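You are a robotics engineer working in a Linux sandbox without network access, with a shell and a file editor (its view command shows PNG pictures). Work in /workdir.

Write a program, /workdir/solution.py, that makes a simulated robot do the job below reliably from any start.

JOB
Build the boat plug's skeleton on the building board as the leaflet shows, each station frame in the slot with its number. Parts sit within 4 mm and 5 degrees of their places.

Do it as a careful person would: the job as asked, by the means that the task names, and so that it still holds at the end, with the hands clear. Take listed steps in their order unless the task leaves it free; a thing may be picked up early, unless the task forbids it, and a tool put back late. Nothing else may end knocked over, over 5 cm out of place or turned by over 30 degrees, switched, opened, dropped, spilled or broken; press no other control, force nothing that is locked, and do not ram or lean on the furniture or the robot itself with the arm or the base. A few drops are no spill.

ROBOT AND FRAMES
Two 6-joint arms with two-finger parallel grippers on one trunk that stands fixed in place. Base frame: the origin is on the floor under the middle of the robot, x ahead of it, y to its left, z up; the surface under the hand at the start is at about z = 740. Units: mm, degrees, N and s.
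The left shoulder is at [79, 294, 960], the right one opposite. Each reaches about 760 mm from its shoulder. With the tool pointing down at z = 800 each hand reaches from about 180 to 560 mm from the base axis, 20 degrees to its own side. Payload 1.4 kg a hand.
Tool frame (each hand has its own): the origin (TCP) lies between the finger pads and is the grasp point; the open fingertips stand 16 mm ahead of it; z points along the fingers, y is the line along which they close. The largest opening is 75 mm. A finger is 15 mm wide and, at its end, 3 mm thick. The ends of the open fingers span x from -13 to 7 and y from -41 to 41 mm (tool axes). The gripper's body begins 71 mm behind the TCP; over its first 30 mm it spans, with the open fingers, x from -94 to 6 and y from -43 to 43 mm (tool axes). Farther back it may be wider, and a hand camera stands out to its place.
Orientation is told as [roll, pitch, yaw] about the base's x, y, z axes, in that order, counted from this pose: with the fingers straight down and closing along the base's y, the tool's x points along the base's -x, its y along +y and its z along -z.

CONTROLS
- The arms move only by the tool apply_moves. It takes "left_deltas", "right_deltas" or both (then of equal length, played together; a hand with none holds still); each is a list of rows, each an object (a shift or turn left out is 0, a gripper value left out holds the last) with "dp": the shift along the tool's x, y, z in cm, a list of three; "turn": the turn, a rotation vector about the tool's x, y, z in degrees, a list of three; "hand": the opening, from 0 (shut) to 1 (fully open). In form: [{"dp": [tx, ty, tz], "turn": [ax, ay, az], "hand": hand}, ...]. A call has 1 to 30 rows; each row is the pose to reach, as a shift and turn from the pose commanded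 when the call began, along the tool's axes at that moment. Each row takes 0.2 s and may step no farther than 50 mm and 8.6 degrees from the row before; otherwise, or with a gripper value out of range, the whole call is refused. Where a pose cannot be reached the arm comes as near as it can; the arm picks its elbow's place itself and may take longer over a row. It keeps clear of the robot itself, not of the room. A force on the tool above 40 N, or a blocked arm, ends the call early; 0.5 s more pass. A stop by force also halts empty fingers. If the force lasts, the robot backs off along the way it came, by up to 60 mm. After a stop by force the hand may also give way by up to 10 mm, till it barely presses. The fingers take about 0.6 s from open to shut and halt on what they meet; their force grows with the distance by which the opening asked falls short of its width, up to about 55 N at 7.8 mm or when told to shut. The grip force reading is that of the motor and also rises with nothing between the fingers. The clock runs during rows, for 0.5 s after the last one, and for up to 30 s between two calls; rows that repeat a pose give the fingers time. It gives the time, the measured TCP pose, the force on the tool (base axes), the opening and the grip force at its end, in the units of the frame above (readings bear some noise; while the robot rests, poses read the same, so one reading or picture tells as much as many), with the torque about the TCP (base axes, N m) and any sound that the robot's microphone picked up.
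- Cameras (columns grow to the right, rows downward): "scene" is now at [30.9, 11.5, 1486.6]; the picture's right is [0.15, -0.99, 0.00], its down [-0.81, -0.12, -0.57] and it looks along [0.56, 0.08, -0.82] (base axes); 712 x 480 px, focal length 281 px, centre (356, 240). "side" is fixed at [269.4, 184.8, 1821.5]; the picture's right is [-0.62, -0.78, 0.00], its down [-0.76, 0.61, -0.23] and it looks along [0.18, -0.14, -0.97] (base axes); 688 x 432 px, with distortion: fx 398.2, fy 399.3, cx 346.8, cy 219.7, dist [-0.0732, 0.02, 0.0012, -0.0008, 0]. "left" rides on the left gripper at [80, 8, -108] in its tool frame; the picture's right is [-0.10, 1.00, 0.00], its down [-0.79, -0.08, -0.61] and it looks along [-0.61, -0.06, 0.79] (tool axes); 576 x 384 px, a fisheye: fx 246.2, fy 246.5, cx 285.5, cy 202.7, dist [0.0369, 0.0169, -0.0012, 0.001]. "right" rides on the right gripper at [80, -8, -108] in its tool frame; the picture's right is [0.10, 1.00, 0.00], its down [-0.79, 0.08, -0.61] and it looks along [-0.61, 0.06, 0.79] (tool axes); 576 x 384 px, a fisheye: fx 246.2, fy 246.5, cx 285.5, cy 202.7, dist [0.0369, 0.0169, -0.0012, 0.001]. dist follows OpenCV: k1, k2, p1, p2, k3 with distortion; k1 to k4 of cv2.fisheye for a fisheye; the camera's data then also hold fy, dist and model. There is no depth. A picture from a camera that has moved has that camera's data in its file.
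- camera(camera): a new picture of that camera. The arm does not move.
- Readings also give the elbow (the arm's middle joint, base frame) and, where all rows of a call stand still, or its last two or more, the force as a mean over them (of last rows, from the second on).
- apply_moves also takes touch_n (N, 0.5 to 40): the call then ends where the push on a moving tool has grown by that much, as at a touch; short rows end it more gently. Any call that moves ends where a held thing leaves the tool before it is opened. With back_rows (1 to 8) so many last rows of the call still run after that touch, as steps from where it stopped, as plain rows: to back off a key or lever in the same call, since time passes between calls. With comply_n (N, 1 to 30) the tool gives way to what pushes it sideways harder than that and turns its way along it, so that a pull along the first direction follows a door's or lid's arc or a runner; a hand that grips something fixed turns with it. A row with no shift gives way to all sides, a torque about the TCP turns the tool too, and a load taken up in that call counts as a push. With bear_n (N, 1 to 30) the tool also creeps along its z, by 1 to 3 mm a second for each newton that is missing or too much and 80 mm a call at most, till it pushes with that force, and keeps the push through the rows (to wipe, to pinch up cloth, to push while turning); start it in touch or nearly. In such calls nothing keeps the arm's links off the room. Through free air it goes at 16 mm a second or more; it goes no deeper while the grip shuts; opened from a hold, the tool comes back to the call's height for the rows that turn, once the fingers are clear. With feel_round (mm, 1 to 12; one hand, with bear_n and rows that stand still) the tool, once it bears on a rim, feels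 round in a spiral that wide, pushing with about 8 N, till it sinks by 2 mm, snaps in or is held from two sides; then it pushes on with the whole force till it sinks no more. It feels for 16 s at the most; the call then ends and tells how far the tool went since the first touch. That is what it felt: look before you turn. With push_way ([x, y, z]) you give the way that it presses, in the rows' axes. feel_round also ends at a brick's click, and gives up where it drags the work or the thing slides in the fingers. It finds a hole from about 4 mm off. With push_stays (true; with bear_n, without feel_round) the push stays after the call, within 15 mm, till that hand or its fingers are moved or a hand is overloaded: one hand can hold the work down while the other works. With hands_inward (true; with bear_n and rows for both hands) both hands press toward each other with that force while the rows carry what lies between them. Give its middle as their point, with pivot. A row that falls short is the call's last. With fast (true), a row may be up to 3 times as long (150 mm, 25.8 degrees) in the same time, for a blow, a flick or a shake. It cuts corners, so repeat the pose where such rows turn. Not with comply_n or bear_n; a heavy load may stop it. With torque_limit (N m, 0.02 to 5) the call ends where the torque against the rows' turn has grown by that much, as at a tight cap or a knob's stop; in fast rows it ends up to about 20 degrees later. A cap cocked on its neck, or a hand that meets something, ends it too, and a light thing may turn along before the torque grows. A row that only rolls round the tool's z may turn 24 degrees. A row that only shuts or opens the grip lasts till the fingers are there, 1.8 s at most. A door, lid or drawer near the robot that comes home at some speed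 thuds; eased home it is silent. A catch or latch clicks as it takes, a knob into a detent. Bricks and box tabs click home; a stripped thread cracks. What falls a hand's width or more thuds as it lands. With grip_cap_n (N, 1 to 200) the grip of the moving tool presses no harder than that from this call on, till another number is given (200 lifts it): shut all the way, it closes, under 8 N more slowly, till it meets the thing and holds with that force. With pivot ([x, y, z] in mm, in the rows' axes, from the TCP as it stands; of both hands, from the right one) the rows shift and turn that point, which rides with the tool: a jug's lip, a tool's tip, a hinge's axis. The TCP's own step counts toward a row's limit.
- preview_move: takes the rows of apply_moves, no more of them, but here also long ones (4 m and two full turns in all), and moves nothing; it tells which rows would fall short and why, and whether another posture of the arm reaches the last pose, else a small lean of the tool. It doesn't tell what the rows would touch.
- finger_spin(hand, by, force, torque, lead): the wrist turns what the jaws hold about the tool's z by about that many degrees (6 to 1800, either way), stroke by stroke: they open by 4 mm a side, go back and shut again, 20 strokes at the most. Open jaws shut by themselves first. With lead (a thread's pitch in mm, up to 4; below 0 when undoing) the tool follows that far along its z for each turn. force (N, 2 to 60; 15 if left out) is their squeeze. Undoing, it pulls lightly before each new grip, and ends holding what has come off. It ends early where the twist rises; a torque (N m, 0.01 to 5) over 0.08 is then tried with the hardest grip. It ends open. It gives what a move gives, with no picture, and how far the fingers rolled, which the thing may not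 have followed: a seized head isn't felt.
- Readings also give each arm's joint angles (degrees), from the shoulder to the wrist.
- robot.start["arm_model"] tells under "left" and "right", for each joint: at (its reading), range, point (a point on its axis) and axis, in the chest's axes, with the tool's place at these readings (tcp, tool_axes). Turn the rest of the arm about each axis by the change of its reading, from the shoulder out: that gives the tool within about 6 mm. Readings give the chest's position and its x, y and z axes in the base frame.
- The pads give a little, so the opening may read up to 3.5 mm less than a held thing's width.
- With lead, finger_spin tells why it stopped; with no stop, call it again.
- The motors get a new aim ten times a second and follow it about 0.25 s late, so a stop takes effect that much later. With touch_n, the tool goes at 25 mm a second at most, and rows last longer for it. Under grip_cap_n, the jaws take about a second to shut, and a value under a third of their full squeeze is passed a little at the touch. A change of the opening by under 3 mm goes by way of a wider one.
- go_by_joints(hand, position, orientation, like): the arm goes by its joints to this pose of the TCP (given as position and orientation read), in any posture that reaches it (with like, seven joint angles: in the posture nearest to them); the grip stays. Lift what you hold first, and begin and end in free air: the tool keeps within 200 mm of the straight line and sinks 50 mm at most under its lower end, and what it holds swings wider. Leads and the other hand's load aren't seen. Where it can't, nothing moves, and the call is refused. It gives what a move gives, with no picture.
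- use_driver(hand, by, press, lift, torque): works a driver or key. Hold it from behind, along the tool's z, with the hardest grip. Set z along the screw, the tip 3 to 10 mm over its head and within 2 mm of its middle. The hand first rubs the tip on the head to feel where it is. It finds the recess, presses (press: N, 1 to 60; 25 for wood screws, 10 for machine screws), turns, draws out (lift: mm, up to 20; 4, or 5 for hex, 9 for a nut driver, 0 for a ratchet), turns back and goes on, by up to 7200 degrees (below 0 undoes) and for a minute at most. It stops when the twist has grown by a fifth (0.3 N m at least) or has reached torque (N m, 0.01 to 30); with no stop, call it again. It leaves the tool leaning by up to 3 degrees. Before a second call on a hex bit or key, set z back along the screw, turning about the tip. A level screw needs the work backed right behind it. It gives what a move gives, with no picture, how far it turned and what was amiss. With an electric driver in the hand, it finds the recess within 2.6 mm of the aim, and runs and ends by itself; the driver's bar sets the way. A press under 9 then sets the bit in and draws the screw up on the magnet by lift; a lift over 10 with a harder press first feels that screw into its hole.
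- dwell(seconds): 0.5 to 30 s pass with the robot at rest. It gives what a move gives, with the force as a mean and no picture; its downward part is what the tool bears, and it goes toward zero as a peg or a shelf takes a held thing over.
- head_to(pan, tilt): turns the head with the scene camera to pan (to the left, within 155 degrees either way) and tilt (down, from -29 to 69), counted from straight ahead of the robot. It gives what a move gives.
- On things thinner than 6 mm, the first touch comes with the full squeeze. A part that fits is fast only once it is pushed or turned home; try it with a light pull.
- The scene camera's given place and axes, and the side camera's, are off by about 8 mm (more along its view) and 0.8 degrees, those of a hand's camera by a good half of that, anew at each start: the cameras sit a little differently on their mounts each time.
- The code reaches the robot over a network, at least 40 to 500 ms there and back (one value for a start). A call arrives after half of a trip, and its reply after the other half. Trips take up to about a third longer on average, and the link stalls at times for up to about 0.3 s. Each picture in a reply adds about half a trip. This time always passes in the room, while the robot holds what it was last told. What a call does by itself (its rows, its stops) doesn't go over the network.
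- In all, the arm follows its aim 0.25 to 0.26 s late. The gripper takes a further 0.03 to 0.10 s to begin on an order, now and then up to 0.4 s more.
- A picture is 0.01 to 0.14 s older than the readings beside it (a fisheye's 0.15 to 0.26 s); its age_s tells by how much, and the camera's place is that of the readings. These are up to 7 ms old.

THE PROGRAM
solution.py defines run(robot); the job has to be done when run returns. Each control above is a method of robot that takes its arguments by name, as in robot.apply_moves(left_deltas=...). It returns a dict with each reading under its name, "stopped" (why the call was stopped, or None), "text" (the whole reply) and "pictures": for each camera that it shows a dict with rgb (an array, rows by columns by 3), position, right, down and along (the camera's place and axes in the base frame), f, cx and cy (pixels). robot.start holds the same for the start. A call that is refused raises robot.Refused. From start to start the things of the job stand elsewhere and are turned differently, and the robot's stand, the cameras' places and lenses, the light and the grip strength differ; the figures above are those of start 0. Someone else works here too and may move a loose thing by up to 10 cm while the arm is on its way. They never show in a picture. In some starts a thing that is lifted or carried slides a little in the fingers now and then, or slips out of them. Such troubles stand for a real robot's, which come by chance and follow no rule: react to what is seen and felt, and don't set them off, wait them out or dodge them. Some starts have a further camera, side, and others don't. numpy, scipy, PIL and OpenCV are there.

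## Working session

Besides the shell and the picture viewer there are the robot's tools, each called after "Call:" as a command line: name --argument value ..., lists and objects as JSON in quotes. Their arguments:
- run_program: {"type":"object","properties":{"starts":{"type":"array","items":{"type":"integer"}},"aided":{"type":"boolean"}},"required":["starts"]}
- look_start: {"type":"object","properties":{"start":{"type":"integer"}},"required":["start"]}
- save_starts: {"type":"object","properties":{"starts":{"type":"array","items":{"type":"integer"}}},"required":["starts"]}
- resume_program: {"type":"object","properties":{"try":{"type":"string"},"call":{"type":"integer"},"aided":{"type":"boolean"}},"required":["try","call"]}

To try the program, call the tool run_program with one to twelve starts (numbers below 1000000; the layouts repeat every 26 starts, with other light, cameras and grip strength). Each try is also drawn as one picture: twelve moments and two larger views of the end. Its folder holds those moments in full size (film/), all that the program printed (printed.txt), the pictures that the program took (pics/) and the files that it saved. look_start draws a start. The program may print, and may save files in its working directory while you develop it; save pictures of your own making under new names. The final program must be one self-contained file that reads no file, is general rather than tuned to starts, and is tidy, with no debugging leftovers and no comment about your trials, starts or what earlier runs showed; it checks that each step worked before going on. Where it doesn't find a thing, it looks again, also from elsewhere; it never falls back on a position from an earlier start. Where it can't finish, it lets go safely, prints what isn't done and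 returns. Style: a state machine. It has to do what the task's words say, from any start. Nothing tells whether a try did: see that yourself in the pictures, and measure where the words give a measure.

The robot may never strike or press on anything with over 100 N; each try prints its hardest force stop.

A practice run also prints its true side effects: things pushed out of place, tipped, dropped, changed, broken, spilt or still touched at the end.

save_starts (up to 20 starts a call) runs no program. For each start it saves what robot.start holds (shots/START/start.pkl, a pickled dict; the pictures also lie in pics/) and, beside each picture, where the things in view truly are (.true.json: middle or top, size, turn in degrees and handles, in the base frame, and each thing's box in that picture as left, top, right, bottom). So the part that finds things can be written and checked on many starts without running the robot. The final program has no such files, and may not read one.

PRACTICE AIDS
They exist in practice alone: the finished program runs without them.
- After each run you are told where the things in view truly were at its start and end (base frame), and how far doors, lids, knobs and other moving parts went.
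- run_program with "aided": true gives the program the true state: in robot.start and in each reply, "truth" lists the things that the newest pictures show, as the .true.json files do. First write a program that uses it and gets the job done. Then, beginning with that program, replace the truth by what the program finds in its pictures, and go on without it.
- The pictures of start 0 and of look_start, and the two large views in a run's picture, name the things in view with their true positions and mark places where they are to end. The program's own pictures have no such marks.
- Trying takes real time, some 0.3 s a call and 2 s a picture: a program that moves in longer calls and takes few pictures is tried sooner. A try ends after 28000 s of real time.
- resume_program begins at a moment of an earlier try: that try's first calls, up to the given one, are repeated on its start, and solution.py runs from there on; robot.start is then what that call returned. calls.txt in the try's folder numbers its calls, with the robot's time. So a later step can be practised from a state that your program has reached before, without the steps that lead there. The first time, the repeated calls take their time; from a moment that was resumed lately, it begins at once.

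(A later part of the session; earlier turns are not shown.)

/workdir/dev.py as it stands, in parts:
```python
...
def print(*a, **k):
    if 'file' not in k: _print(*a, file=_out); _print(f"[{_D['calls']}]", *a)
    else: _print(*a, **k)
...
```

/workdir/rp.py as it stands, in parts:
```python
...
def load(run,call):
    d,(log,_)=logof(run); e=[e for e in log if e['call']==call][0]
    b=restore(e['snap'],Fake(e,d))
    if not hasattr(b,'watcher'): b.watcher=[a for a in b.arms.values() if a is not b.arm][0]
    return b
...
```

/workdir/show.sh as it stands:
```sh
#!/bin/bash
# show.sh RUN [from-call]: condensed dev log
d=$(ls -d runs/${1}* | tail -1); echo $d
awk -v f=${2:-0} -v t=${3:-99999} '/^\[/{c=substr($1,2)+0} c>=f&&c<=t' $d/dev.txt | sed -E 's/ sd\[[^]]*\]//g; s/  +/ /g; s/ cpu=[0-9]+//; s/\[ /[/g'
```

```bash
cd /workdir; ./show.sh 020_start18 255 300 | grep -v "board\|find miss" | cut -c1-200; ./show.sh 020_start3 425 500 | grep -v "board\|find miss\| load \|^ TRUTH" | cut -c1-200
```

```text
runs/020_start18
[260] t=609 grasp frame 6 real=679
 settle right dq [0.08 -0.12 0. 0.17 0.01 0.12] d [-0.38 0.29 0.52] F [-1.9, 0.3, 0.0]
 p265 load 0.26/206 [-0.03 -0.23 -0.08 -0.51 -0.03 0.05] | 0.74/213 [2.89 -0.05 -14.81 0.23 -5.2 -0.32]
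 TRUTH sixth st est-true [-1.3 1.1 6.7] tilt 1 5.2 yaw -0.6 w 10.9
[265] t=620 carry frame 6 real=690
Setback: the frame 6 cannot be carried there as it is held.
[265] t=620 recover frame 6 real=690
[266] t=623 put_back frame 6 real=692
 replan right 21.2 RELAY [323 -313 807][0 -5 75]
[266] t=623 carry frame 6 real=692
[268] t=631 set_down frame 6 real=701
 p269 load 0.67/215 [0.04 0.06 -0.02 0.12 -0.01 -0.2 ]
 TRUTH sixth st est-true [-0.1 -2.4 6.3] tilt 4 0.2 yaw -0.4 w 10.9
 settle right dq [-0.23 -0.33 -0.36 1.84 0.81 0.17] d [-4.34 -3.61 3.18] F [-0.8, 0.0, 11.4]
[271] t=638 release frame 6 real=713
[273] t=641 choose frame 6 real=716
[273] t=641 search frame 6 real=716
[273] t=641 choose frame 6 real=716
[273] t=641 review frame 6 real=716
 p276 seated bow block 0.90/61 [0.36 0.77 -0.5 0.32 0.29 -0.36]
 p276 seated stern block 0.87/43 [-0.28 0.62 0.01 0.9 0.7 0.37]
 p276 seated frame 1 0.82/94 [0.23 0.9 0.42 1.27 -0.36 -0.11]
 p276 seated frame 2 0.79/123 [0.13 0.78 -0.29 0.38 0.09 -0.12]
 p276 seated frame 3 0.79/151 [0.26 0.76 -0.15 0.2 0.37 0.28]
 p276 seated frame 4 0.81/157 [-0.1 -0.06 -0.29 -0.05 0.38 0.04]
 p276 seated frame 5 0.73/158 [0.03 -0.18 -0.16 -0.21 0.53 -0.03]
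[276] t=647 choose frame 6 real=722
 plan frame 6 right 7.1 final [318 -328 792][0 -10 75] [530 -137 809][0 -10 0]
[276] t=647 approach frame 6 real=722
 p279 confirm frame 6 0.80/151 [2.28 1.56 -0.24 0.06 0.03 0.5 ]
[279] t=654 grasp frame 6 real=730
 settle right dq [0.15 0.39 -0.27 -0.17 -0.01 0.07] d [1.63 0.63 -0.77] F [-1.0, -0.3, 0.0]
 p284 load 0.52/229 [0.03 0.29 0.04 0.51 0.01 -0.17]
 TRUTH sixth st est-true [-0.1 0.1 -0.3] tilt 1 0.6 yaw 0.4 w 11.3
[284] t=665 carry frame 6 real=744
[287] t=673 watch frame 6 real=757
 outlook [568 74 884][-15 -28 -13]
[289] t=681 align frame 6 real=769
 p290 load 0.54/228 [0.2 -0.05 0.27 -0.12 0.07 0.12]
 TRUTH sixth st est-true [-0.9 0.2 -1.7] tilt 0 0.1 yaw -0.6 w 11.3
 p291 side 0.84/92 [0.3 0.08 0.96 0.07 0.05 0.15] TRUTH sixth st est-true [-0.5 0.2 -0.8] tilt 0 0.2 yaw -0.4
 >>>> at [-0.64 0.25 31.47 0.02 0.16 0.56] F [-1.2, 0.0, 0.1]
 settle right dq [0.04 0.11 -0.04 0.06 -0.07 -0.01] d [-0.5 0.41 -0.74] F [1.5, 1.5, -0.5]
[292] t=687 insert frame 6 real=780
 p294 load 0.53/216 [0.13 -0.04 0.15 -0.18 0.01 -0.06]
 TRUTH sixth st est-true [-0.1 0.5 -0.5] tilt 0 0.4 yaw -0.1 w 11.3
 p295 side 0.84/47 [0.07 -0.07 0.57 -0.06 -0.21 -0.2 ] TRUTH sixth st est-true [-0.2 0.4 0. ] tilt 0 0.5 yaw -0.3
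 >>>> at [-0.09 0.17 0.28 -0.41 -0.21 -0.27] F [-0.1, -0.7, 5.0]
[295] t=691 release frame 6 real=793
[297] t=698 inspect frame 6 real=799
 p298 seated frame 6 0.81/77 [-0.22 0.25 0.18 -0.42 0.02 -0.55]
 >>>> FINAL frame 6 [-0.22 0.25 0.18 -0.42 0.02 -0.55]
[298] t=698 survey frame 6 real=801
runs/020_start3
[436] t=891 align stringer real=1188
 p438 side 0.78/177 [0.07 1.05 -0.2 -0.12 -0.23 0.14] TRUTH curved s est-true [0. -0.6 0.3] tilt 2 2.4 yaw -0.3
 >>>> at [-2.91 -4.45 42.21 1.69 -1.71 0.75] F [0.0, 0.3, -1.1]
 settle right dq [-0.05 0.94 -0.9 0.46 0. -0.01] d [1.21 0.53 -2.95] F [1.9, 0.3, -0.5]
[439] t=895 insert stringer real=1196
 p442 side 0.89/167 [0.04 -0.53 0.39 0.07 -0.08 -0.02] TRUTH curved s est-true [-0.5 0.3 0.2] tilt 0 0.1 yaw 0.0
 >>>> at [-0.44 -1.88 0.69 0.03 -0.05 0.04] F [-1.3, -1.2, 5.7]
 p445 side 0.93/168 [0.04 -0.59 -0.03 0.33 0.06 0.02] TRUTH curved s est-true [-0.5 0.2 0.1] tilt 0 0.2 yaw -0.1
 >>>> at [-0.52 -2.78 0.59 0.03 0.17 -0.07] F [-2.9, -1.6, 6.0]
 p448 side 0.91/169 [0.06 -0.46 -0.17 0.42 0.08 0.03] TRUTH curved s est-true [-0.3 1.3 0. ] tilt 0 0.2 yaw -0.3
 >>>> at [-0.74 -2.9 0.5 0.07 0.16 -0.25] F [-2.1, -1.0, 4.8]
 p451 side 0.91/168 [0.09 -0.18 -0.35 0.7 0.18 0.06] TRUTH curved s est-true [-0.1 2.2 -0.2] tilt 0 0.2 yaw -0.4
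 >>>> at [-0.88 -2.86 0.31 0.17 0.1 -0.34] F [-0.9, 1.5, 10.0]
 settle right dq [-0.31 -0.41 1.81 -1.15 0.06 -0.16] d [-1.57 -4.66 -4.88] F [-0.6, -1.4, 0.4]
[452] t=924 align stringer real=1252
 p454 side 0.81/163 [0.08 -0.31 0.27 -0.07 -0.1 0.1 ] | 0.76/177 [0.19 -1.22 0.33 -0.01 -0.08 -0.19] TRUTH curved s est-true [-0. -3.1 -0. ] tilt 0 0.3 yaw 0.6
 >>>> at [0.53 7.61 39.44 0.31 0.16 0.64] F [-0.6, -1.4, 0.4]
 settle right dq [-0.26 0.02 0.68 -0.6 -0.13 -0.28] d [0.27 -2.05 -2.99] F [-1.3, -0.8, -1.1]
[455] t=929 insert stringer real=1261
 p458 side 0.88/166 [0.07 -1.26 -0.51 1.7 -0.07 0.13] TRUTH curved s est-true [0.9 -0.9 -0.8] tilt 1 1.2 yaw -0.4
 >>>> at [-0.84 -1.59 2.72 1.18 0.06 -0.39] F [-0.8, -1.6, 3.5]
 p461 side 0.90/165 [0.06 -1.06 0.12 -0.97 0.16 0.1 ] TRUTH curved s est-true [0.4 -0.4 -0.3] tilt 0 0.1 yaw -0.4
 >>>> at [-0.48 -3.33 0.15 0.04 0.08 -0.41] F [0.3, 1.0, 8.7]
 p464 side 0.89/171 [0.11 -0.85 -0.27 0.53 0.11 0.11] TRUTH curved s est-true [0.5 0.7 -0.4] tilt 0 0.5 yaw -0.6
 >>>> at [-0.6 -3.46 0.03 0.1 0.45 -0.56] F [-0.2, -0.2, 3.7]
 p467 side 0.92/172 [0.13 -0.14 -0.37 0.77 0.24 0.11] TRUTH curved s est-true [0.6 1. -0.6] tilt 1 0.6 yaw -0.3
 >>>> at [-0.69 -2.66 -0.24 0.22 0.55 -0.23] F [-1.1, -0.9, 5.3]
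Setback: the stringer does not go in.
[467] t=952 recover stringer real=1318
[473] t=962 put_back stringer real=1330
 replan right 26.7 RELAY [238 -155 759][1 -20 92]
[473] t=962 carry stringer real=1331
[474] t=967 set_down stringer real=1337
 settle right dq [-1.12 -0.52 1.73 0.1 -0.49 -0.64] d [-7.92 -8.94 -2.43] F [-3.5, -2.4, 19.4]
[477] t=973 release stringer real=1347
[479] t=976 choose stringer real=1350
[479] t=976 search stringer real=1350
[479] t=976 choose stringer real=1350
[479] t=976 review stringer real=1350
 p482 seated stringer 0.87/143 [-0.08 -0.01 0.24 0.11 -0.78 -0.01]
[482] t=981 choose stringer real=1354
 plan stringer left 11.9 final [230 -155 760][0 -20 -88] [375 -3 818][0 -20 -88]
[482] t=981 approach stringer real=1355
 p487 confirm stringer 0.96/201 [2.95 1.86 0.46 0.22 -0.05 -0.06]
[487] t=994 grasp stringer real=1366
 settle left dq [-0.07 -0.06 -0.29 0.08 -0.01 0.03] d [1.09 -1.36 1.69] F [-0.9, 2.5, 1.5]
[492] t=1003 carry stringer real=1374
[493] t=1007 watch stringer real=1379
 outlook [228 -138 863][16 -24 -3]
[495] t=1013 align stringer real=1386
 p497 side 0.61/186 [0.12 -0.7 2. 0.04 -0.04 0.26] TRUTH curved s est-true [-0.3 0.8 -0.4] tilt 1 0.5 yaw -0.5
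 >>>> at [1.27 -2.37 44.99 -0.37 0.34 0.54] F [0.1, 0.7, 0.1]
 settle left dq [-0.01 -0.08 0.38 0.01 0.04 -0.17] d [-1.26 1.51 -1.17] F [0.6, -0.2, 1.0]
[498] t=1017 insert stringer real=1394
 p501 side 0.90/167 [0.16 0.15 -0.59 0.01 0.21 0.24] TRUTH curved s est-true [-0.2 1.2 0.4] tilt 0 0.5 yaw -0.3
 >>>> at [1.16 -1.97 3.8 -0.14 0.46 -0.26] F [-0.8, 0.6, 0.3]
 p504 side 0.90/162 [0.08 -0.12 0.98 -0.17 0.13 0.07] TRUTH curved s est-true [-1. 0.7 0.3] tilt 0 0.6 yaw -0.1
 >>>> at [0.18 2.64 0.63 0.07 0.57 -0.03] F [-0.5, 2.3, 7.3]
 p507 side 0.88/162 [0.08 0.66 -0.49 -0.13 0.24 -0.05] TRUTH curved s est-true [-0.3 -0.3 -0.2] tilt 0 0.5 yaw 0.4
 >>>> at [-0.51 2.84 0.23 -0. 0.46 0.46] F [-0.4, 1.3, 6.6]
 p510 side 0.90/163 [0.07 0.18 -0.36 -0.45 0.38 -0.03] TRUTH curved s est-true [0.9 -0.1 -0.5] tilt 1 0.5 yaw 0.6
 >>>> at [-0.71 2.6 -0.08 -0.02 0.48 0.59] F [-1.6, 1.9, 8.2]
 settle left dq [-0.15 -0.31 1.79 -1.01 -0.04 -0.17] d [-3.03 4.22 -5.58] F [2.5, -1.8, -1.1]
```

```bash
cd /workdir; ./show.sh 020_start3 135 175 | grep -v "board\|find miss" | cut -c1-220;  ./show.sh 020_start3 605 700 | grep -v "board\|find miss\|settle\| load " | cut -c1-220
```

```text
runs/020_start3
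[144] t=302 choose real=352
[144] t=302 examine real=352
 likely stern block 16 [(array([265.21, 363.54, 774.66]), array([-0.01, 0. , 1. ]))]
 PINPOINT stern block 17 120 best [0.93 0.93 0.48 0.46] (array([264.57, 364.71, 774.71]), array([0.01, -0. , 1. ]), 'TRUTH stern bl est-true [-1.2 1.3 1.7] tilt 0 0.6 yaw -0.5')
[157] t=336 choose real=390
[157] t=336 review real=390
 p159 seated bow block 0.95/34 [-0.41 1.59 -0.65 1.2 0.23 0.48]
[159] t=348 choose real=399
 plan stern block left 4.5 final [253 379 793][0 -10 130] [451 178 810][0 -10 0]
[159] t=348 approach stern block real=399
 p162 confirm stern block 0.93/149 [-0.05 -0.89 0.39 0.12 0. 0.21] | 0.68/152 [3.84 2.4 3.52 0.99 -0.28 -0.03]
[162] t=355 grasp stern block real=407
 settle left dq [0.02 -0.06 0.08 0.04 -0.06 0.04] d [-0.39 -0.49 -0.02] F [-0.2, -0.2, 1.0]
 p167 load 0.94/234 [-0.1 -0.24 0.35 -0.1 -1. 0.34]
 TRUTH stern bl est-true [-0. 2. 1.1] tilt 0 1.0 yaw 0.1 w 29.0
[167] t=364 carry stern block real=417
[169] t=371 watch stern block real=424
[169] t=371 align stern block real=424
 p170 load 0.93/220 [0.16 0.07 -0.07 0.03 -0.27 0.01]
 TRUTH stern bl est-true [0.2 0.7 -0.6] tilt 0 0.4 yaw 0.3 w 29.0
 >>>> at [-0.67 -0.14 32.31 0.34 -0.23 0.35] F [0.2, -0.6, 0.0]
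 settle left dq [-0.06 0.26 -0.3 0.06 0.22 -0.05] d [1.17 0.77 -0.58] F [0.0, -0.4, -0.6]
[171] t=375 insert stern block real=430
 p173 load 0.93/232 [-0.03 0.07 0. 0.05 0.07 0.02]
 TRUTH stern bl est-true [0.1 -0.1 -0.6] tilt 1 0.2 yaw -0.1 w 29.0
 >>>> at [0.07 0.06 0.33 0.24 0.04 -0.12] F [-1.4, -0.1, 6.9]
[173] t=378 release stern block real=437
[175] t=382 inspect stern block real=439
 p177 seated stern block 0.94/143 [-0.2 -0.48 -0.03 -0.05 0.13 -0.27]
 >>>> FINAL stern block [-0.2 -0.48 -0.03 -0.05 0.13 -0.27]
runs/020_start3
[605] t=1218 choose fin real=1676
 plan fin right 2.6 final [267 -447 780][0 -20 -106] [431 -14 879][1 -20 89]
[605] t=1218 approach fin real=1676
 p608 confirm fin 0.80/82 [0.23 0.23 1.25 0.3 -0.13 -0.52] | 0.66/105 [0.35 -0.65 0.31 0.01 -0.54 0.56]
[608] t=1226 grasp fin real=1684
 TRUTH keel fin est-true [-1.6 -1.5 0.6] tilt 0 0.0 yaw -0.2 w 11.0
[613] t=1234 carry fin real=1694
 STOPPED stopped in row 12 (right hand): the held thing left the tool
Setback: stopped in row 12 (right hand): the held thing left the tool.
[614] t=1238 recover fin real=1698
[618] t=1243 survey real=1702
[621] t=1246 calibrate real=1706
[621] t=1246 read_racks real=1706
[621] t=1246 choose real=1706
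[621] t=1246 search real=1706
 likely fin 16 [(array([296.22, -399.82, 768.64]), array([-0.01, 0.03, 1. ]))]
[640] t=1281 choose real=1753
[640] t=1281 examine real=1753
 likely fin 16 [(array([295.96, -399.18, 768.14]), array([-0.02, -0.01, 1. ]))]
 PINPOINT fin 17 48 best [0.81 0.59 0.55 0.44] (array([295.33, -399.64, 769.14]), array([-0. , 0.01, 1. ]), 'TRUTH keel fin est-true [-0.9 0.3 2.1] tilt 0 0.4 yaw 0.5')
[652] t=1312 choose real=1790
[652] t=1312 review real=1790
 p654 seated stringer 0.89/110 [-0.15 -0.08 0.12 0.04 -0.69 0.04]
 p654 seated stringer 0.96/176 [0.05 -0.29 0.65 -0.06 -0.4 -0.02]
 p654 seated rudder 0.78/41 [-0.07 -0.29 -0.19 0.17 -0.11 -0.04]
[654] t=1321 choose real=1799
 plan fin right 4.6 final [296 -397 770][0 -20 -108] [431 -14 869][1 -20 89]
[654] t=1321 approach fin real=1799
 p656 confirm fin 0.87/92 [-0.56 2.59 0.91 0.3 -0.07 -0.43] | 0.68/101 [1.21 -2.84 0.29 -0.02 -0.58 0.85]
[656] t=1326 grasp fin real=1805
 TRUTH keel fin est-true [-0.3 -1. 0.5] tilt 0 0.0 yaw 0.1 w 11.0
[661] t=1336 carry fin real=1817
[664] t=1346 watch fin real=1832
 outlook [290 116 863][-10 -33 39]
[666] t=1351 align fin real=1841
 TRUTH keel fin est-true [0.5 1. -0.9] tilt 0 0.8 yaw 0.1 w 11.0
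 p668 side 0.84/62 [0.49 -0.55 0.78 0.4 -0.07 0.21] TRUTH keel fin est-true [1. 0.3 -0.1] tilt 0 0.4 yaw 0.3
 p668 seated keel batten 0.73/172 [0.22 0.19 0.04 -0.09 0.14 -0.02]
 >>>> at [0.47 -5.43 25.85 -0.2 0.2 -0.72] F [0.8, 0.9, 0.3]
[669] t=1356 insert fin real=1850
 TRUTH keel fin est-true [0.2 -0.1 0. ] tilt 0 0.1 yaw -0.5 w 11.0
 p672 side 0.85/65 [0.72 0.07 -0.05 0.01 -0.09 0.31] TRUTH keel fin est-true [0.9 -0. -0. ] tilt 0 0.1 yaw -0.1
 p672 seated keel batten 0.69/171 [0.29 0.13 -0.13 -0.12 0.7 -0.04]
 >>>> at [-1.88 -0.69 12.08 0.15 -0.65 -0.1 ] F [-0.7, -1.3, 8.0]
 TRUTH keel fin est-true [0.6 -0.4 -0. ] tilt 0 0.3 yaw -0.6 w 11.0
 p675 side 0.81/38 [0.31 -0.3 -1.12 0.67 -0.04 0.1 ] TRUTH keel fin est-true [0.9 -1. -1.2] tilt 0 0.9 yaw -0.5
 p675 seated keel batten 0.54/170 [0.06 0.41 0.07 0. -0.21 0.08]
 >>>> at [1.06 0.38 -1.23 0.81 -0.07 -0.56] F [0.5, 0.1, 7.3]
[675] t=1365 release fin real=1884
[677] t=1369 inspect fin real=1888
 p678 seated fin 0.83/43 [0.88 0.35 -0.62 0.43 1.72 1.33]
 >>>> FINAL fin [0.85 0.35 -0.55 0.43 1.51 1.41]
[678] t=1369 survey fin real=1890
[685] t=1381 calibrate fin real=1901
[685] t=1381 read_racks fin real=1901
[685] t=1381 choose fin real=1901
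[685] t=1381 review fin real=1901
 p687 seated stringer 0.87/91 [-0.24 0.27 0.18 0.05 -0.98 0.09]
 p687 seated stringer 0.95/174 [-0.05 -0.04 0.5 0.01 -0.5 -0.06]
 p687 seated rudder 0.76/47 [0.37 -0.56 -0.22 -0.12 0.5 -0.27]
 p687 seated fin 0.82/93 [0.3 0.57 0.16 -0.11 0.38 -0.25]
[687] t=1386 choose fin real=1908
[687] t=1386 finish fin real=1908
The skeleton is built.
```

```bash
cd /workdir; cat fin.py; for r in $(ls runs | grep "^018\|^019\|^020"); do python3 fin.py $r; done 2>&1 | cut -c1-200; cat src/d_see.py | sed -n 120,290p
```

```text
# true offsets of slender and pinned parts over time
exec(open('rp.py').read())
import sys,re
for d in sorted(glob.glob(f'runs/{sys.argv[1]}*')):
    log,snaps=pickle.load(open(d+'/log.pkl','rb'))
    if not log[-1]['truth']: continue
    B=None; out=[]
    for (c,s),blob in snaps.items():
        if s in('release','inspect'):
            b=restore(blob,None); p=b.plan.part
            if not b.plan.final or not (p.slender or p.name in('fin','rudder')): continue
            x,y=b.bench.board[:2,3]; W=np.array([440+50*round((x-440)/50),50*round(y/50),740.])
            e=[e for e in log if e['call']<=c][-1] if s=='release' else [e for e in log if e['call']>c][0]
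            want=carry(b.bench.place(b.step),p.shape.middle)
            t=min(e['truth'],key=lambda t:np.linalg.norm(t['centre']-W-want))
            o=t['centre']-W-want
            out.append((p.name[-6:]+' ' if s=='release' else '>')+f'{o[0]:.0f},{o[1]:.1f},{o[2]:.0f}'+('' if s=='release' else ' |'))
    print(d[-7:],' '.join(out))
start11 ringer 0,1.6,0 >0,1.6,0 | ringer 1,-1.4,0 >1,-1.4,0 | batten 0,2.0,0 >0,2.0,0 | rudder -1,1.4,0 >-1,1.4,0 | fin 1,2.0,0 >1,2.0,0 |
start12 ringer 1,-0.4,0 >1,-0.4,0 | ringer 1,-0.4,0 >1,0.6,0 | batten 0,0.0,0 >1,0.0,0 | rudder -1,-0.6,0 >-1,-0.6,0 | fin 1,0.0,1 >1,0.0,0 |
_start2 ringer 1,1.6,0 >1,2.6,0 | ringer -1,1.6,0 >-1,1.6,0 | batten 0,-1.0,0 >0,-1.0,0 | rudder 0,-2.6,0 >-1,-2.6,0 | fin 0,0.0,2 >0,-1.0,1 |
_start4 ringer -1,-0.4,0 >-1,-0.4,0 | ringer -0,2.6,0 >-0,2.6,0 | batten 0,4.0,0 >0,2.0,0 | rudder -1,2.4,0 >-1,1.4,0 | fin 0,3.0,1 >-1,3.0,0 |
_start6 ringer 1,-1.4,0 >0,-1.4,0 |
_start8 ringer 0,-0.4,0 >0,-0.4,0 | ringer -1,1.6,2 >-1,1.6,0 | batten 0,0.0,2 >0,0.0,0 | rudder 0,-0.6,0 >-1,-0.6,0 | fin 0,0.0,1 >0,0.0,0 |
_start0 
_start1 ringer 0,1.6,0 >0,1.6,0 | ringer -0,0.6,0 >-0,0.6,0 | batten 0,2.0,0 >0,2.0,0 | rudder 0,-0.6,0 >0,-0.6,0 | fin -1,0.0,1 >0,0.0,0 |
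start10 ringer 0,0.6,0 >0,0.6,0 | ringer -0,0.6,0 >1,0.6,0 | batten 0,0.0,0 >0,0.0,0 | rudder 1,-1.6,0 >1,-1.6,0 | fin 1,0.0,1 >1,0.0,0 |
start13 ringer 1,-0.4,0 >0,-0.4,0 | ringer -0,-1.4,0 >1,-1.4,0 | batten 1,-1.0,0 >1,-1.0,0 | rudder 1,-2.6,0 >1,-2.6,0 | fin 1,-1.0,0 >1,-1.0,0 |
start14 ringer -1,0.6,0 >0,0.6,0 | ringer -0,-0.4,0 >-0,-0.4,0 | batten 1,-2.0,0 >1,-2.0,0 | rudder 0,-2.6,0 >0,-2.6,0 | rudder -1,-2.6,2 >-1,-1.6,0 | fin 0,0.0,1 >0,0.0,0 |
start15 ringer 0,-0.4,0 >0,-1.4,0 | ringer 1,-0.4,0 >1,-1.4,0 | batten 0,0.0,0 >1,0.0,0 | rudder 1,-2.6,0 >1,-3.6,0 | fin 1,-3.0,1 >0,-3.0,0 |
start16 ringer 1,-1.4,0 >0,-1.4,0 | ringer -0,2.6,0 >1,2.6,0 | batten 0,0.0,0 >1,0.0,0 | rudder 1,-0.6,0 >1,-0.6,0 | fin 0,1.0,0 >0,1.0,0 |
start17 
start10 ringer 0,0.6,0 >0,0.6,0 | ringer -0,0.6,0 >1,0.6,0 | batten 0,0.0,0 >0,0.0,0 | rudder 1,-1.6,0 >1,-1.6,0 | fin 1,0.0,1 >1,0.0,0 |
start13 ringer 1,-0.4,0 >0,-0.4,0 | ringer -0,-1.4,0 >1,-1.4,0 | batten 1,-1.0,0 >1,-1.0,0 | rudder 1,-2.6,0 >1,-2.6,0 | fin 1,-1.0,0 >1,-1.0,0 |
start14 ringer -1,0.6,0 >0,0.6,0 | ringer -0,-0.4,0 >-0,-0.4,0 | batten 1,-2.0,0 >1,-2.0,0 | rudder 0,-2.6,0 >0,-2.6,0 | rudder -1,-2.6,2 >-1,-1.6,0 | fin 0,0.0,1 >0,0.0,0 |
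start15 ringer 0,-0.4,0 >0,-1.4,0 | ringer 1,-0.4,0 >1,-1.4,0 | batten 0,0.0,0 >1,0.0,0 | rudder 1,-2.6,0 >1,-3.6,0 | fin 1,-3.0,1 >0,-3.0,0 |
start16 ringer 1,-1.4,0 >0,-1.4,0 | ringer -0,2.6,0 >1,2.6,0 | batten 0,0.0,0 >1,0.0,0 | rudder 1,-0.6,0 >1,-0.6,0 | fin 0,1.0,0 >0,1.0,0 |
start17 
_start3 
_start5 ringer 0,1.6,0 >0,1.6,0 | ringer -0,1.6,0 >-0,1.6,0 | batten 0,1.0,0 >1,1.0,0 | rudder 0,1.4,0 >0,1.4,0 | fin 0,1.0,1 >0,1.0,0 |
_start7 ringer -1,-0.4,0 >-1,-0.4,0 | ringer -0,-0.4,0 >-0,0.6,0 | batten 0,0.0,0 >0,1.0,0 | rudder -1,-1.6,0 >0,-1.6,0 | rudder 1,-1.6,0 >1,-1.6,0 | fin 2,1.0,1 >0,1.0,0 | fin 2,0.0,1 >0,0.0,0 |
_start9 ringer 1,1.6,0 >0,1.6,0 | ringer 1,-0.4,0 >1,-0.4,0 | batten -1,1.0,0 >-1,1.0,0 | rudder 1,0.4,0 >0,-0.6,0 | fin 1,0.0,1 >1,0.0,0 |
start17 ringer 1,-1.4,0 >0,-1.4,0 | ringer 1,-1.4,0 >1,-0.4,0 | batten 1,0.0,0 >1,0.0,0 | rudder 2,-0.6,0 >2,-0.6,0 | fin 1,2.0,0 >1,2.0,0 |
start18 ringer 1,-0.4,0 >0,0.6,0 | ringer 1,-2.4,0 >1,-2.4,0 | batten -1,1.0,0 >0,1.0,0 | rudder 2,-0.6,0 >1,-0.6,0 | fin 1,1.0,1 >0,2.0,0 |
start19 ringer 1,0.6,0 >0,0.6,0 | ringer -0,-0.4,0 >1,-0.4,0 | batten 0,0.0,0 >0,0.0,0 | rudder 1,-0.6,0 >1,-0.6,0 | fin 1,1.0,0 >1,1.0,0 |
_start3 ringer 1,-1.4,0 >0,-1.4,0 | ringer -0,-0.4,0 >-0,-0.4,0 | batten 0,0.0,0 >0,0.0,0 | rudder 0,-1.6,0 >0,-1.6,0 | fin 0,1.0,0 >0,1.0,0 |
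            M = T @ B
            facing = ((shape.anchors - inv(M)[:3, 3]) * shape.normals).sum(1) < 0
            one, two = facing[shape.edges[:, 2]], facing[shape.edges[:, 3]]
            ends = shape.edges[(one != two) | (shape.sharp & one), :2]
            a, b = (carry(M, shape.vertices[ends[:, k]]) for k in (0, 1))
            length = np.linalg.norm(unit(a) - unit(b), axis=1) * picture.focal[0]
            count = np.diff(np.round(np.r_[0, np.cumsum(length / spacing)])).astype(int)
            edge = np.repeat(np.arange(len(ends)), count)
            share = (np.arange(len(edge)) - (np.cumsum(count) - count)[edge] + 0.5) / count[edge]
            points.append(a[edge] + (b - a)[edge] * share[:, None])
            tangents.append(unit(b - a)[edge])
            self.source.append(np.c_[np.full(len(edge), n), ends[edge], share])
        P, tangent, source = map(np.concatenate, (points, tangents, self.source))
        keep = picture.shows(P)
        P, tangent, source = P[keep], tangent[keep], source[keep]
        ray = unit(P)
        side = unit(np.cross(tangent, ray))
        offsets = np.array([-1.7, -0.08, 0.08, 1.7])[:, None, None] / picture.focal[0]
        scene = [(shape, T @ B) for shape, B in bodies] + list(others)
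        depth, tones = cast(unit(ray + offsets * side).reshape(-1, 3), scene, up)
        depth, tones = depth.reshape(4, -1), tones.reshape(4, -1, 3)
        step = tones[2] - tones[1]
        size = np.linalg.norm(step, axis=1)
        blend = np.maximum(np.linalg.norm(tones[0] - tones[1], axis=1),
                           np.linalg.norm(tones[3] - tones[2], axis=1))
        keep = (depth[1:3].min(0) > np.linalg.norm(P, axis=1) - 1.2) & (size > 0.16) & (blend < 0.4 * size)
        P, tangent, side = P[keep], tangent[keep], side[keep]
        pixels = picture.project(P)
        along = unit(picture.project(P + 0.1 * tangent) - pixels)
        across = picture.project(P + 0.1 * side) - pixels
        self.normals = unit(across - along * (across * along).sum(1, keepdims=True))
        self.points, self.step, self.source = carry(inv(T), P), step[keep], source[keep]
        self.picture = picture

    def __len__(self):
        return len(self.points)

    def thinned(self, count):
        few, stride = copy.copy(self), 1 + len(self) // count
        few.points, few.normals, few.step = self.points[::stride], self.normals[::stride], self.step[::stride]
        return few

    def pixels(self, T):
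        return self.picture.project(carry(T, self.points))

    def response(self, pixels, blur):
        """How well the picture at these pixels looks like each point's edge, from 0 to 1."""
        slope = self.picture.slope(pixels, self.normals, blur)
        tint = np.linalg.norm(self.step[:, 1:], axis=1)[:, None]
        colour = (slope[..., 1:] * unit(self.step[:, None, 1:])).sum(-1)
        bright = slope[..., 0] * np.sign(self.step[:, None, 0])
        tinted = np.maximum(colour, 0)
        tinted = tinted + np.minimum(np.abs(bright), 2 * tinted)
        strength = np.where(tint > 0.15, tinted / (0.2 + tint), np.maximum(bright, -0.5 * bright) / 0.3)
        return strength / (strength + 0.5)

    def match(self, T, reach):
        """For each point the best edge within reach: its place along the normal, and a weight."""
        pixels = self.pixels(T)
        offsets = np.arange(-reach - 1, reach + 1.01, 0.5)
        seen = self.response(pixels[:, None] + offsets[:, None] * self.normals[:, None], 0.6)
        before, here, after = seen[:, :-2], seen[:, 1:-1], seen[:, 2:]
        peaks = np.where((here >= before) & (here > after), here, 0)
        best = (peaks * np.exp(-0.5 * (offsets[1:-1] / reach) ** 2)).argmax(1)
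        weight = np.clip((peaks[np.arange(len(best)), best] - 0.2) / 0.3, 0, 1)
        coarse = pixels + offsets[1:-1][best, None] * self.normals
        return (coarse * self.normals).sum(1) + self.picture.edge_offset(coarse, self.normals), weight

    def misses(self, T, found):
        return (self.pixels(T) * self.normals).sum(1) - found


class Fit:
    """The pose in the camera that best lays some bodies' edges on a picture.

    The search starts from `guess`, whose uncertainty along its own axes is `spread` (6 x 6).
    It leaves `pose`, `step` (from the guess), `cov`, `count` (edge points in view) and `score`
    (the share of them that lie on a fitting edge).
    """

    def __init__(self, picture, bodies, guess, spread, others, up, spacing=3.0):
        self.guess, self.stiffness = guess, np.linalg.inv(spread)
        self.pose, self.step, self.cov, self.score = guess, np.zeros(6), spread, 0.0
        outline = Outline(picture, bodies, guess, others, up, spacing)
        self.outline, self.count = outline, len(outline)
        if self.count < 8:
            return
        motion = self.motion(outline, self.step)
        wander = math.sqrt(np.einsum("nai,ij,naj->", motion, spread, motion) / (2 * self.count))
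        starts = [self.step] + (self.search(outline, motion, spread, wander) if wander > 1.2 else [])
        results = []
        for step in starts:
            for reach in (6, 4, 3) if wander > 3 else (3,):
                step = self.improve(outline, step, reach)[0]
            if any(np.abs(motion @ (step - r[1])).mean() < 0.4 for r in results):
                continue
            fresh = Outline(picture, bodies, nudged(guess, step), others, up, spacing)
            if len(fresh) < 8:
                continue
            for reach in (2.5, 2, 1.5):
                step, cov, score = self.improve(fresh, step, reach)
            results.append((score - 0.004 * step @ self.stiffness @ step, step, cov, score, fresh))
        if results:
            _, self.step, self.cov, self.score, self.outline = max(results, key=lambda r: r[0])
            self.pose, self.count = nudged(guess, self.step), len(self.outline)

    def motion(self, outline, step):
        """How each point's pixel moves with each of the step's six parts."""
        here = outline.pixels(nudged(self.guess, step))
        return np.stack([outline.pixels(nudged(self.guess, step + 0.01 * e)) - here
                         for e in np.eye(6)], -1) / 0.01

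    def search(self, outline, motion, spread, wander):
        """Steps to start from: the best shifts across the picture of some likely poses."""
        mean = motion.mean(0)
        gain = spread @ mean.T @ np.linalg.inv(mean @ spread @ mean.T + 0.01 * np.eye(2))
        rest = spread - gain @ mean @ spread
        values, vectors = np.linalg.eigh(rest)
        root = vectors * np.sqrt(np.maximum(values, 0))
        _, sizes, ways = np.linalg.svd((motion @ root).reshape(-1, 6), full_matrices=False)
        sizes /= math.sqrt(len(motion))
        levels = [np.linspace(-2, 2, 2 * min(int(s / 1.2), n) + 1) * (s >= 1.2)
                  for s, n in zip(sizes, (3, 2, 1))]
        radius = min(3 * wander, 60)
        line = np.linspace(-radius, radius, 2 * int(radius / (3.0 if wander > 5 else 1.5)) + 1)
        shifts = np.stack(np.meshgrid(line, line), -1).reshape(-1, 2)
        few = outline.thinned(150)
        tried = []
        for level in itertools.product(*levels):
            step = root @ ways[:3].T @ level
            pixels = few.pixels(nudged(self.guess, step))
            seen = few.response(pixels[:, None] + shifts, 1.8 if wander > 5 else 1.0).mean(0)
            seen -= 0.004 * ((shifts ** 2).sum(1) / wander ** 2 + np.dot(level, level))
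            tried.append((seen.max(), step, pixels + shifts[seen.argmax()]))
        starts = []
        for _, step, target in sorted(tried, key=lambda t: -t[0])[:3]:
            for _ in range(2):
                J = self.motion(few, step).reshape(-1, 6)
                miss = (few.pixels(nudged(self.guess, step)) - target).ravel()
                step = step - np.linalg.solve(J.T @ J / 25 + self.stiffness,
                                              J.T @ miss / 25 + self.stiffness @ step)
            starts.append(step)
        return starts

    def improve(self, outline, step, reach):
        found, weight = outline.match(nudged(self.guess, step), reach)
        J = (self.motion(outline, step) * outline.normals[..., None]).sum(1)
        noise = 0.25 * max(1.0, len(outline) / 70)
        for _ in range(3):
            miss = outline.misses(nudged(self.guess, step), found)
            trust = weight / (1 + (miss / (0.45 * reach)) ** 2) ** 2 / noise
            H = J.T @ (J * trust[:, None]) + self.stiffness
            step = step - np.linalg.solve(H, J.T @ (trust * miss) + self.stiffness @ step)
        return step, np.linalg.inv(H), float(np.mean(weight * np.exp(-0.5 * (miss / 0.8) ** 2)))

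    def backing(self, way):
        """The share found of the edges that would tell of a step this way; 1 if there are none."""
        here = self.outline.pixels(self.pose)
        found, weight = self.outline.match(self.pose, 1.5)
        agreed = weight * np.exp(-0.5 * self.outline.misses(self.pose, found) ** 2)
        telling = ((self.outline.pixels(nudged(self.pose, way)) - here) * self.outline.normals).sum(1) ** 2
        return (telling @ agreed + 0.03) / (telling.sum() + 0.03)


def spread_of(*deviations):
    return np.diag(np.square(deviations, dtype=float))
```

```bash
cd /workdir; python3 - <<'E'
import json,glob
for f in glob.glob('shots/0/pics/*scene*.true.json'):
    d=json.load(open(f)); print(d.keys()); print(d['things'][0]); print([ (k,v) for k,v in d.items() if k!='things'])
E
```

```text
dict_keys(['time_s', 'things'])
{'name': 'first station frame', 'centre': [540.0, -345.0, 782.0], 'size': [12.0, 134.0, 67.0], 'yaw': -90.0, 'tilt': 0, 'foot_top_z': [749.0, 816.0], 'box': [495, 232, 510, 273]}
[('time_s', 0.0)]
```

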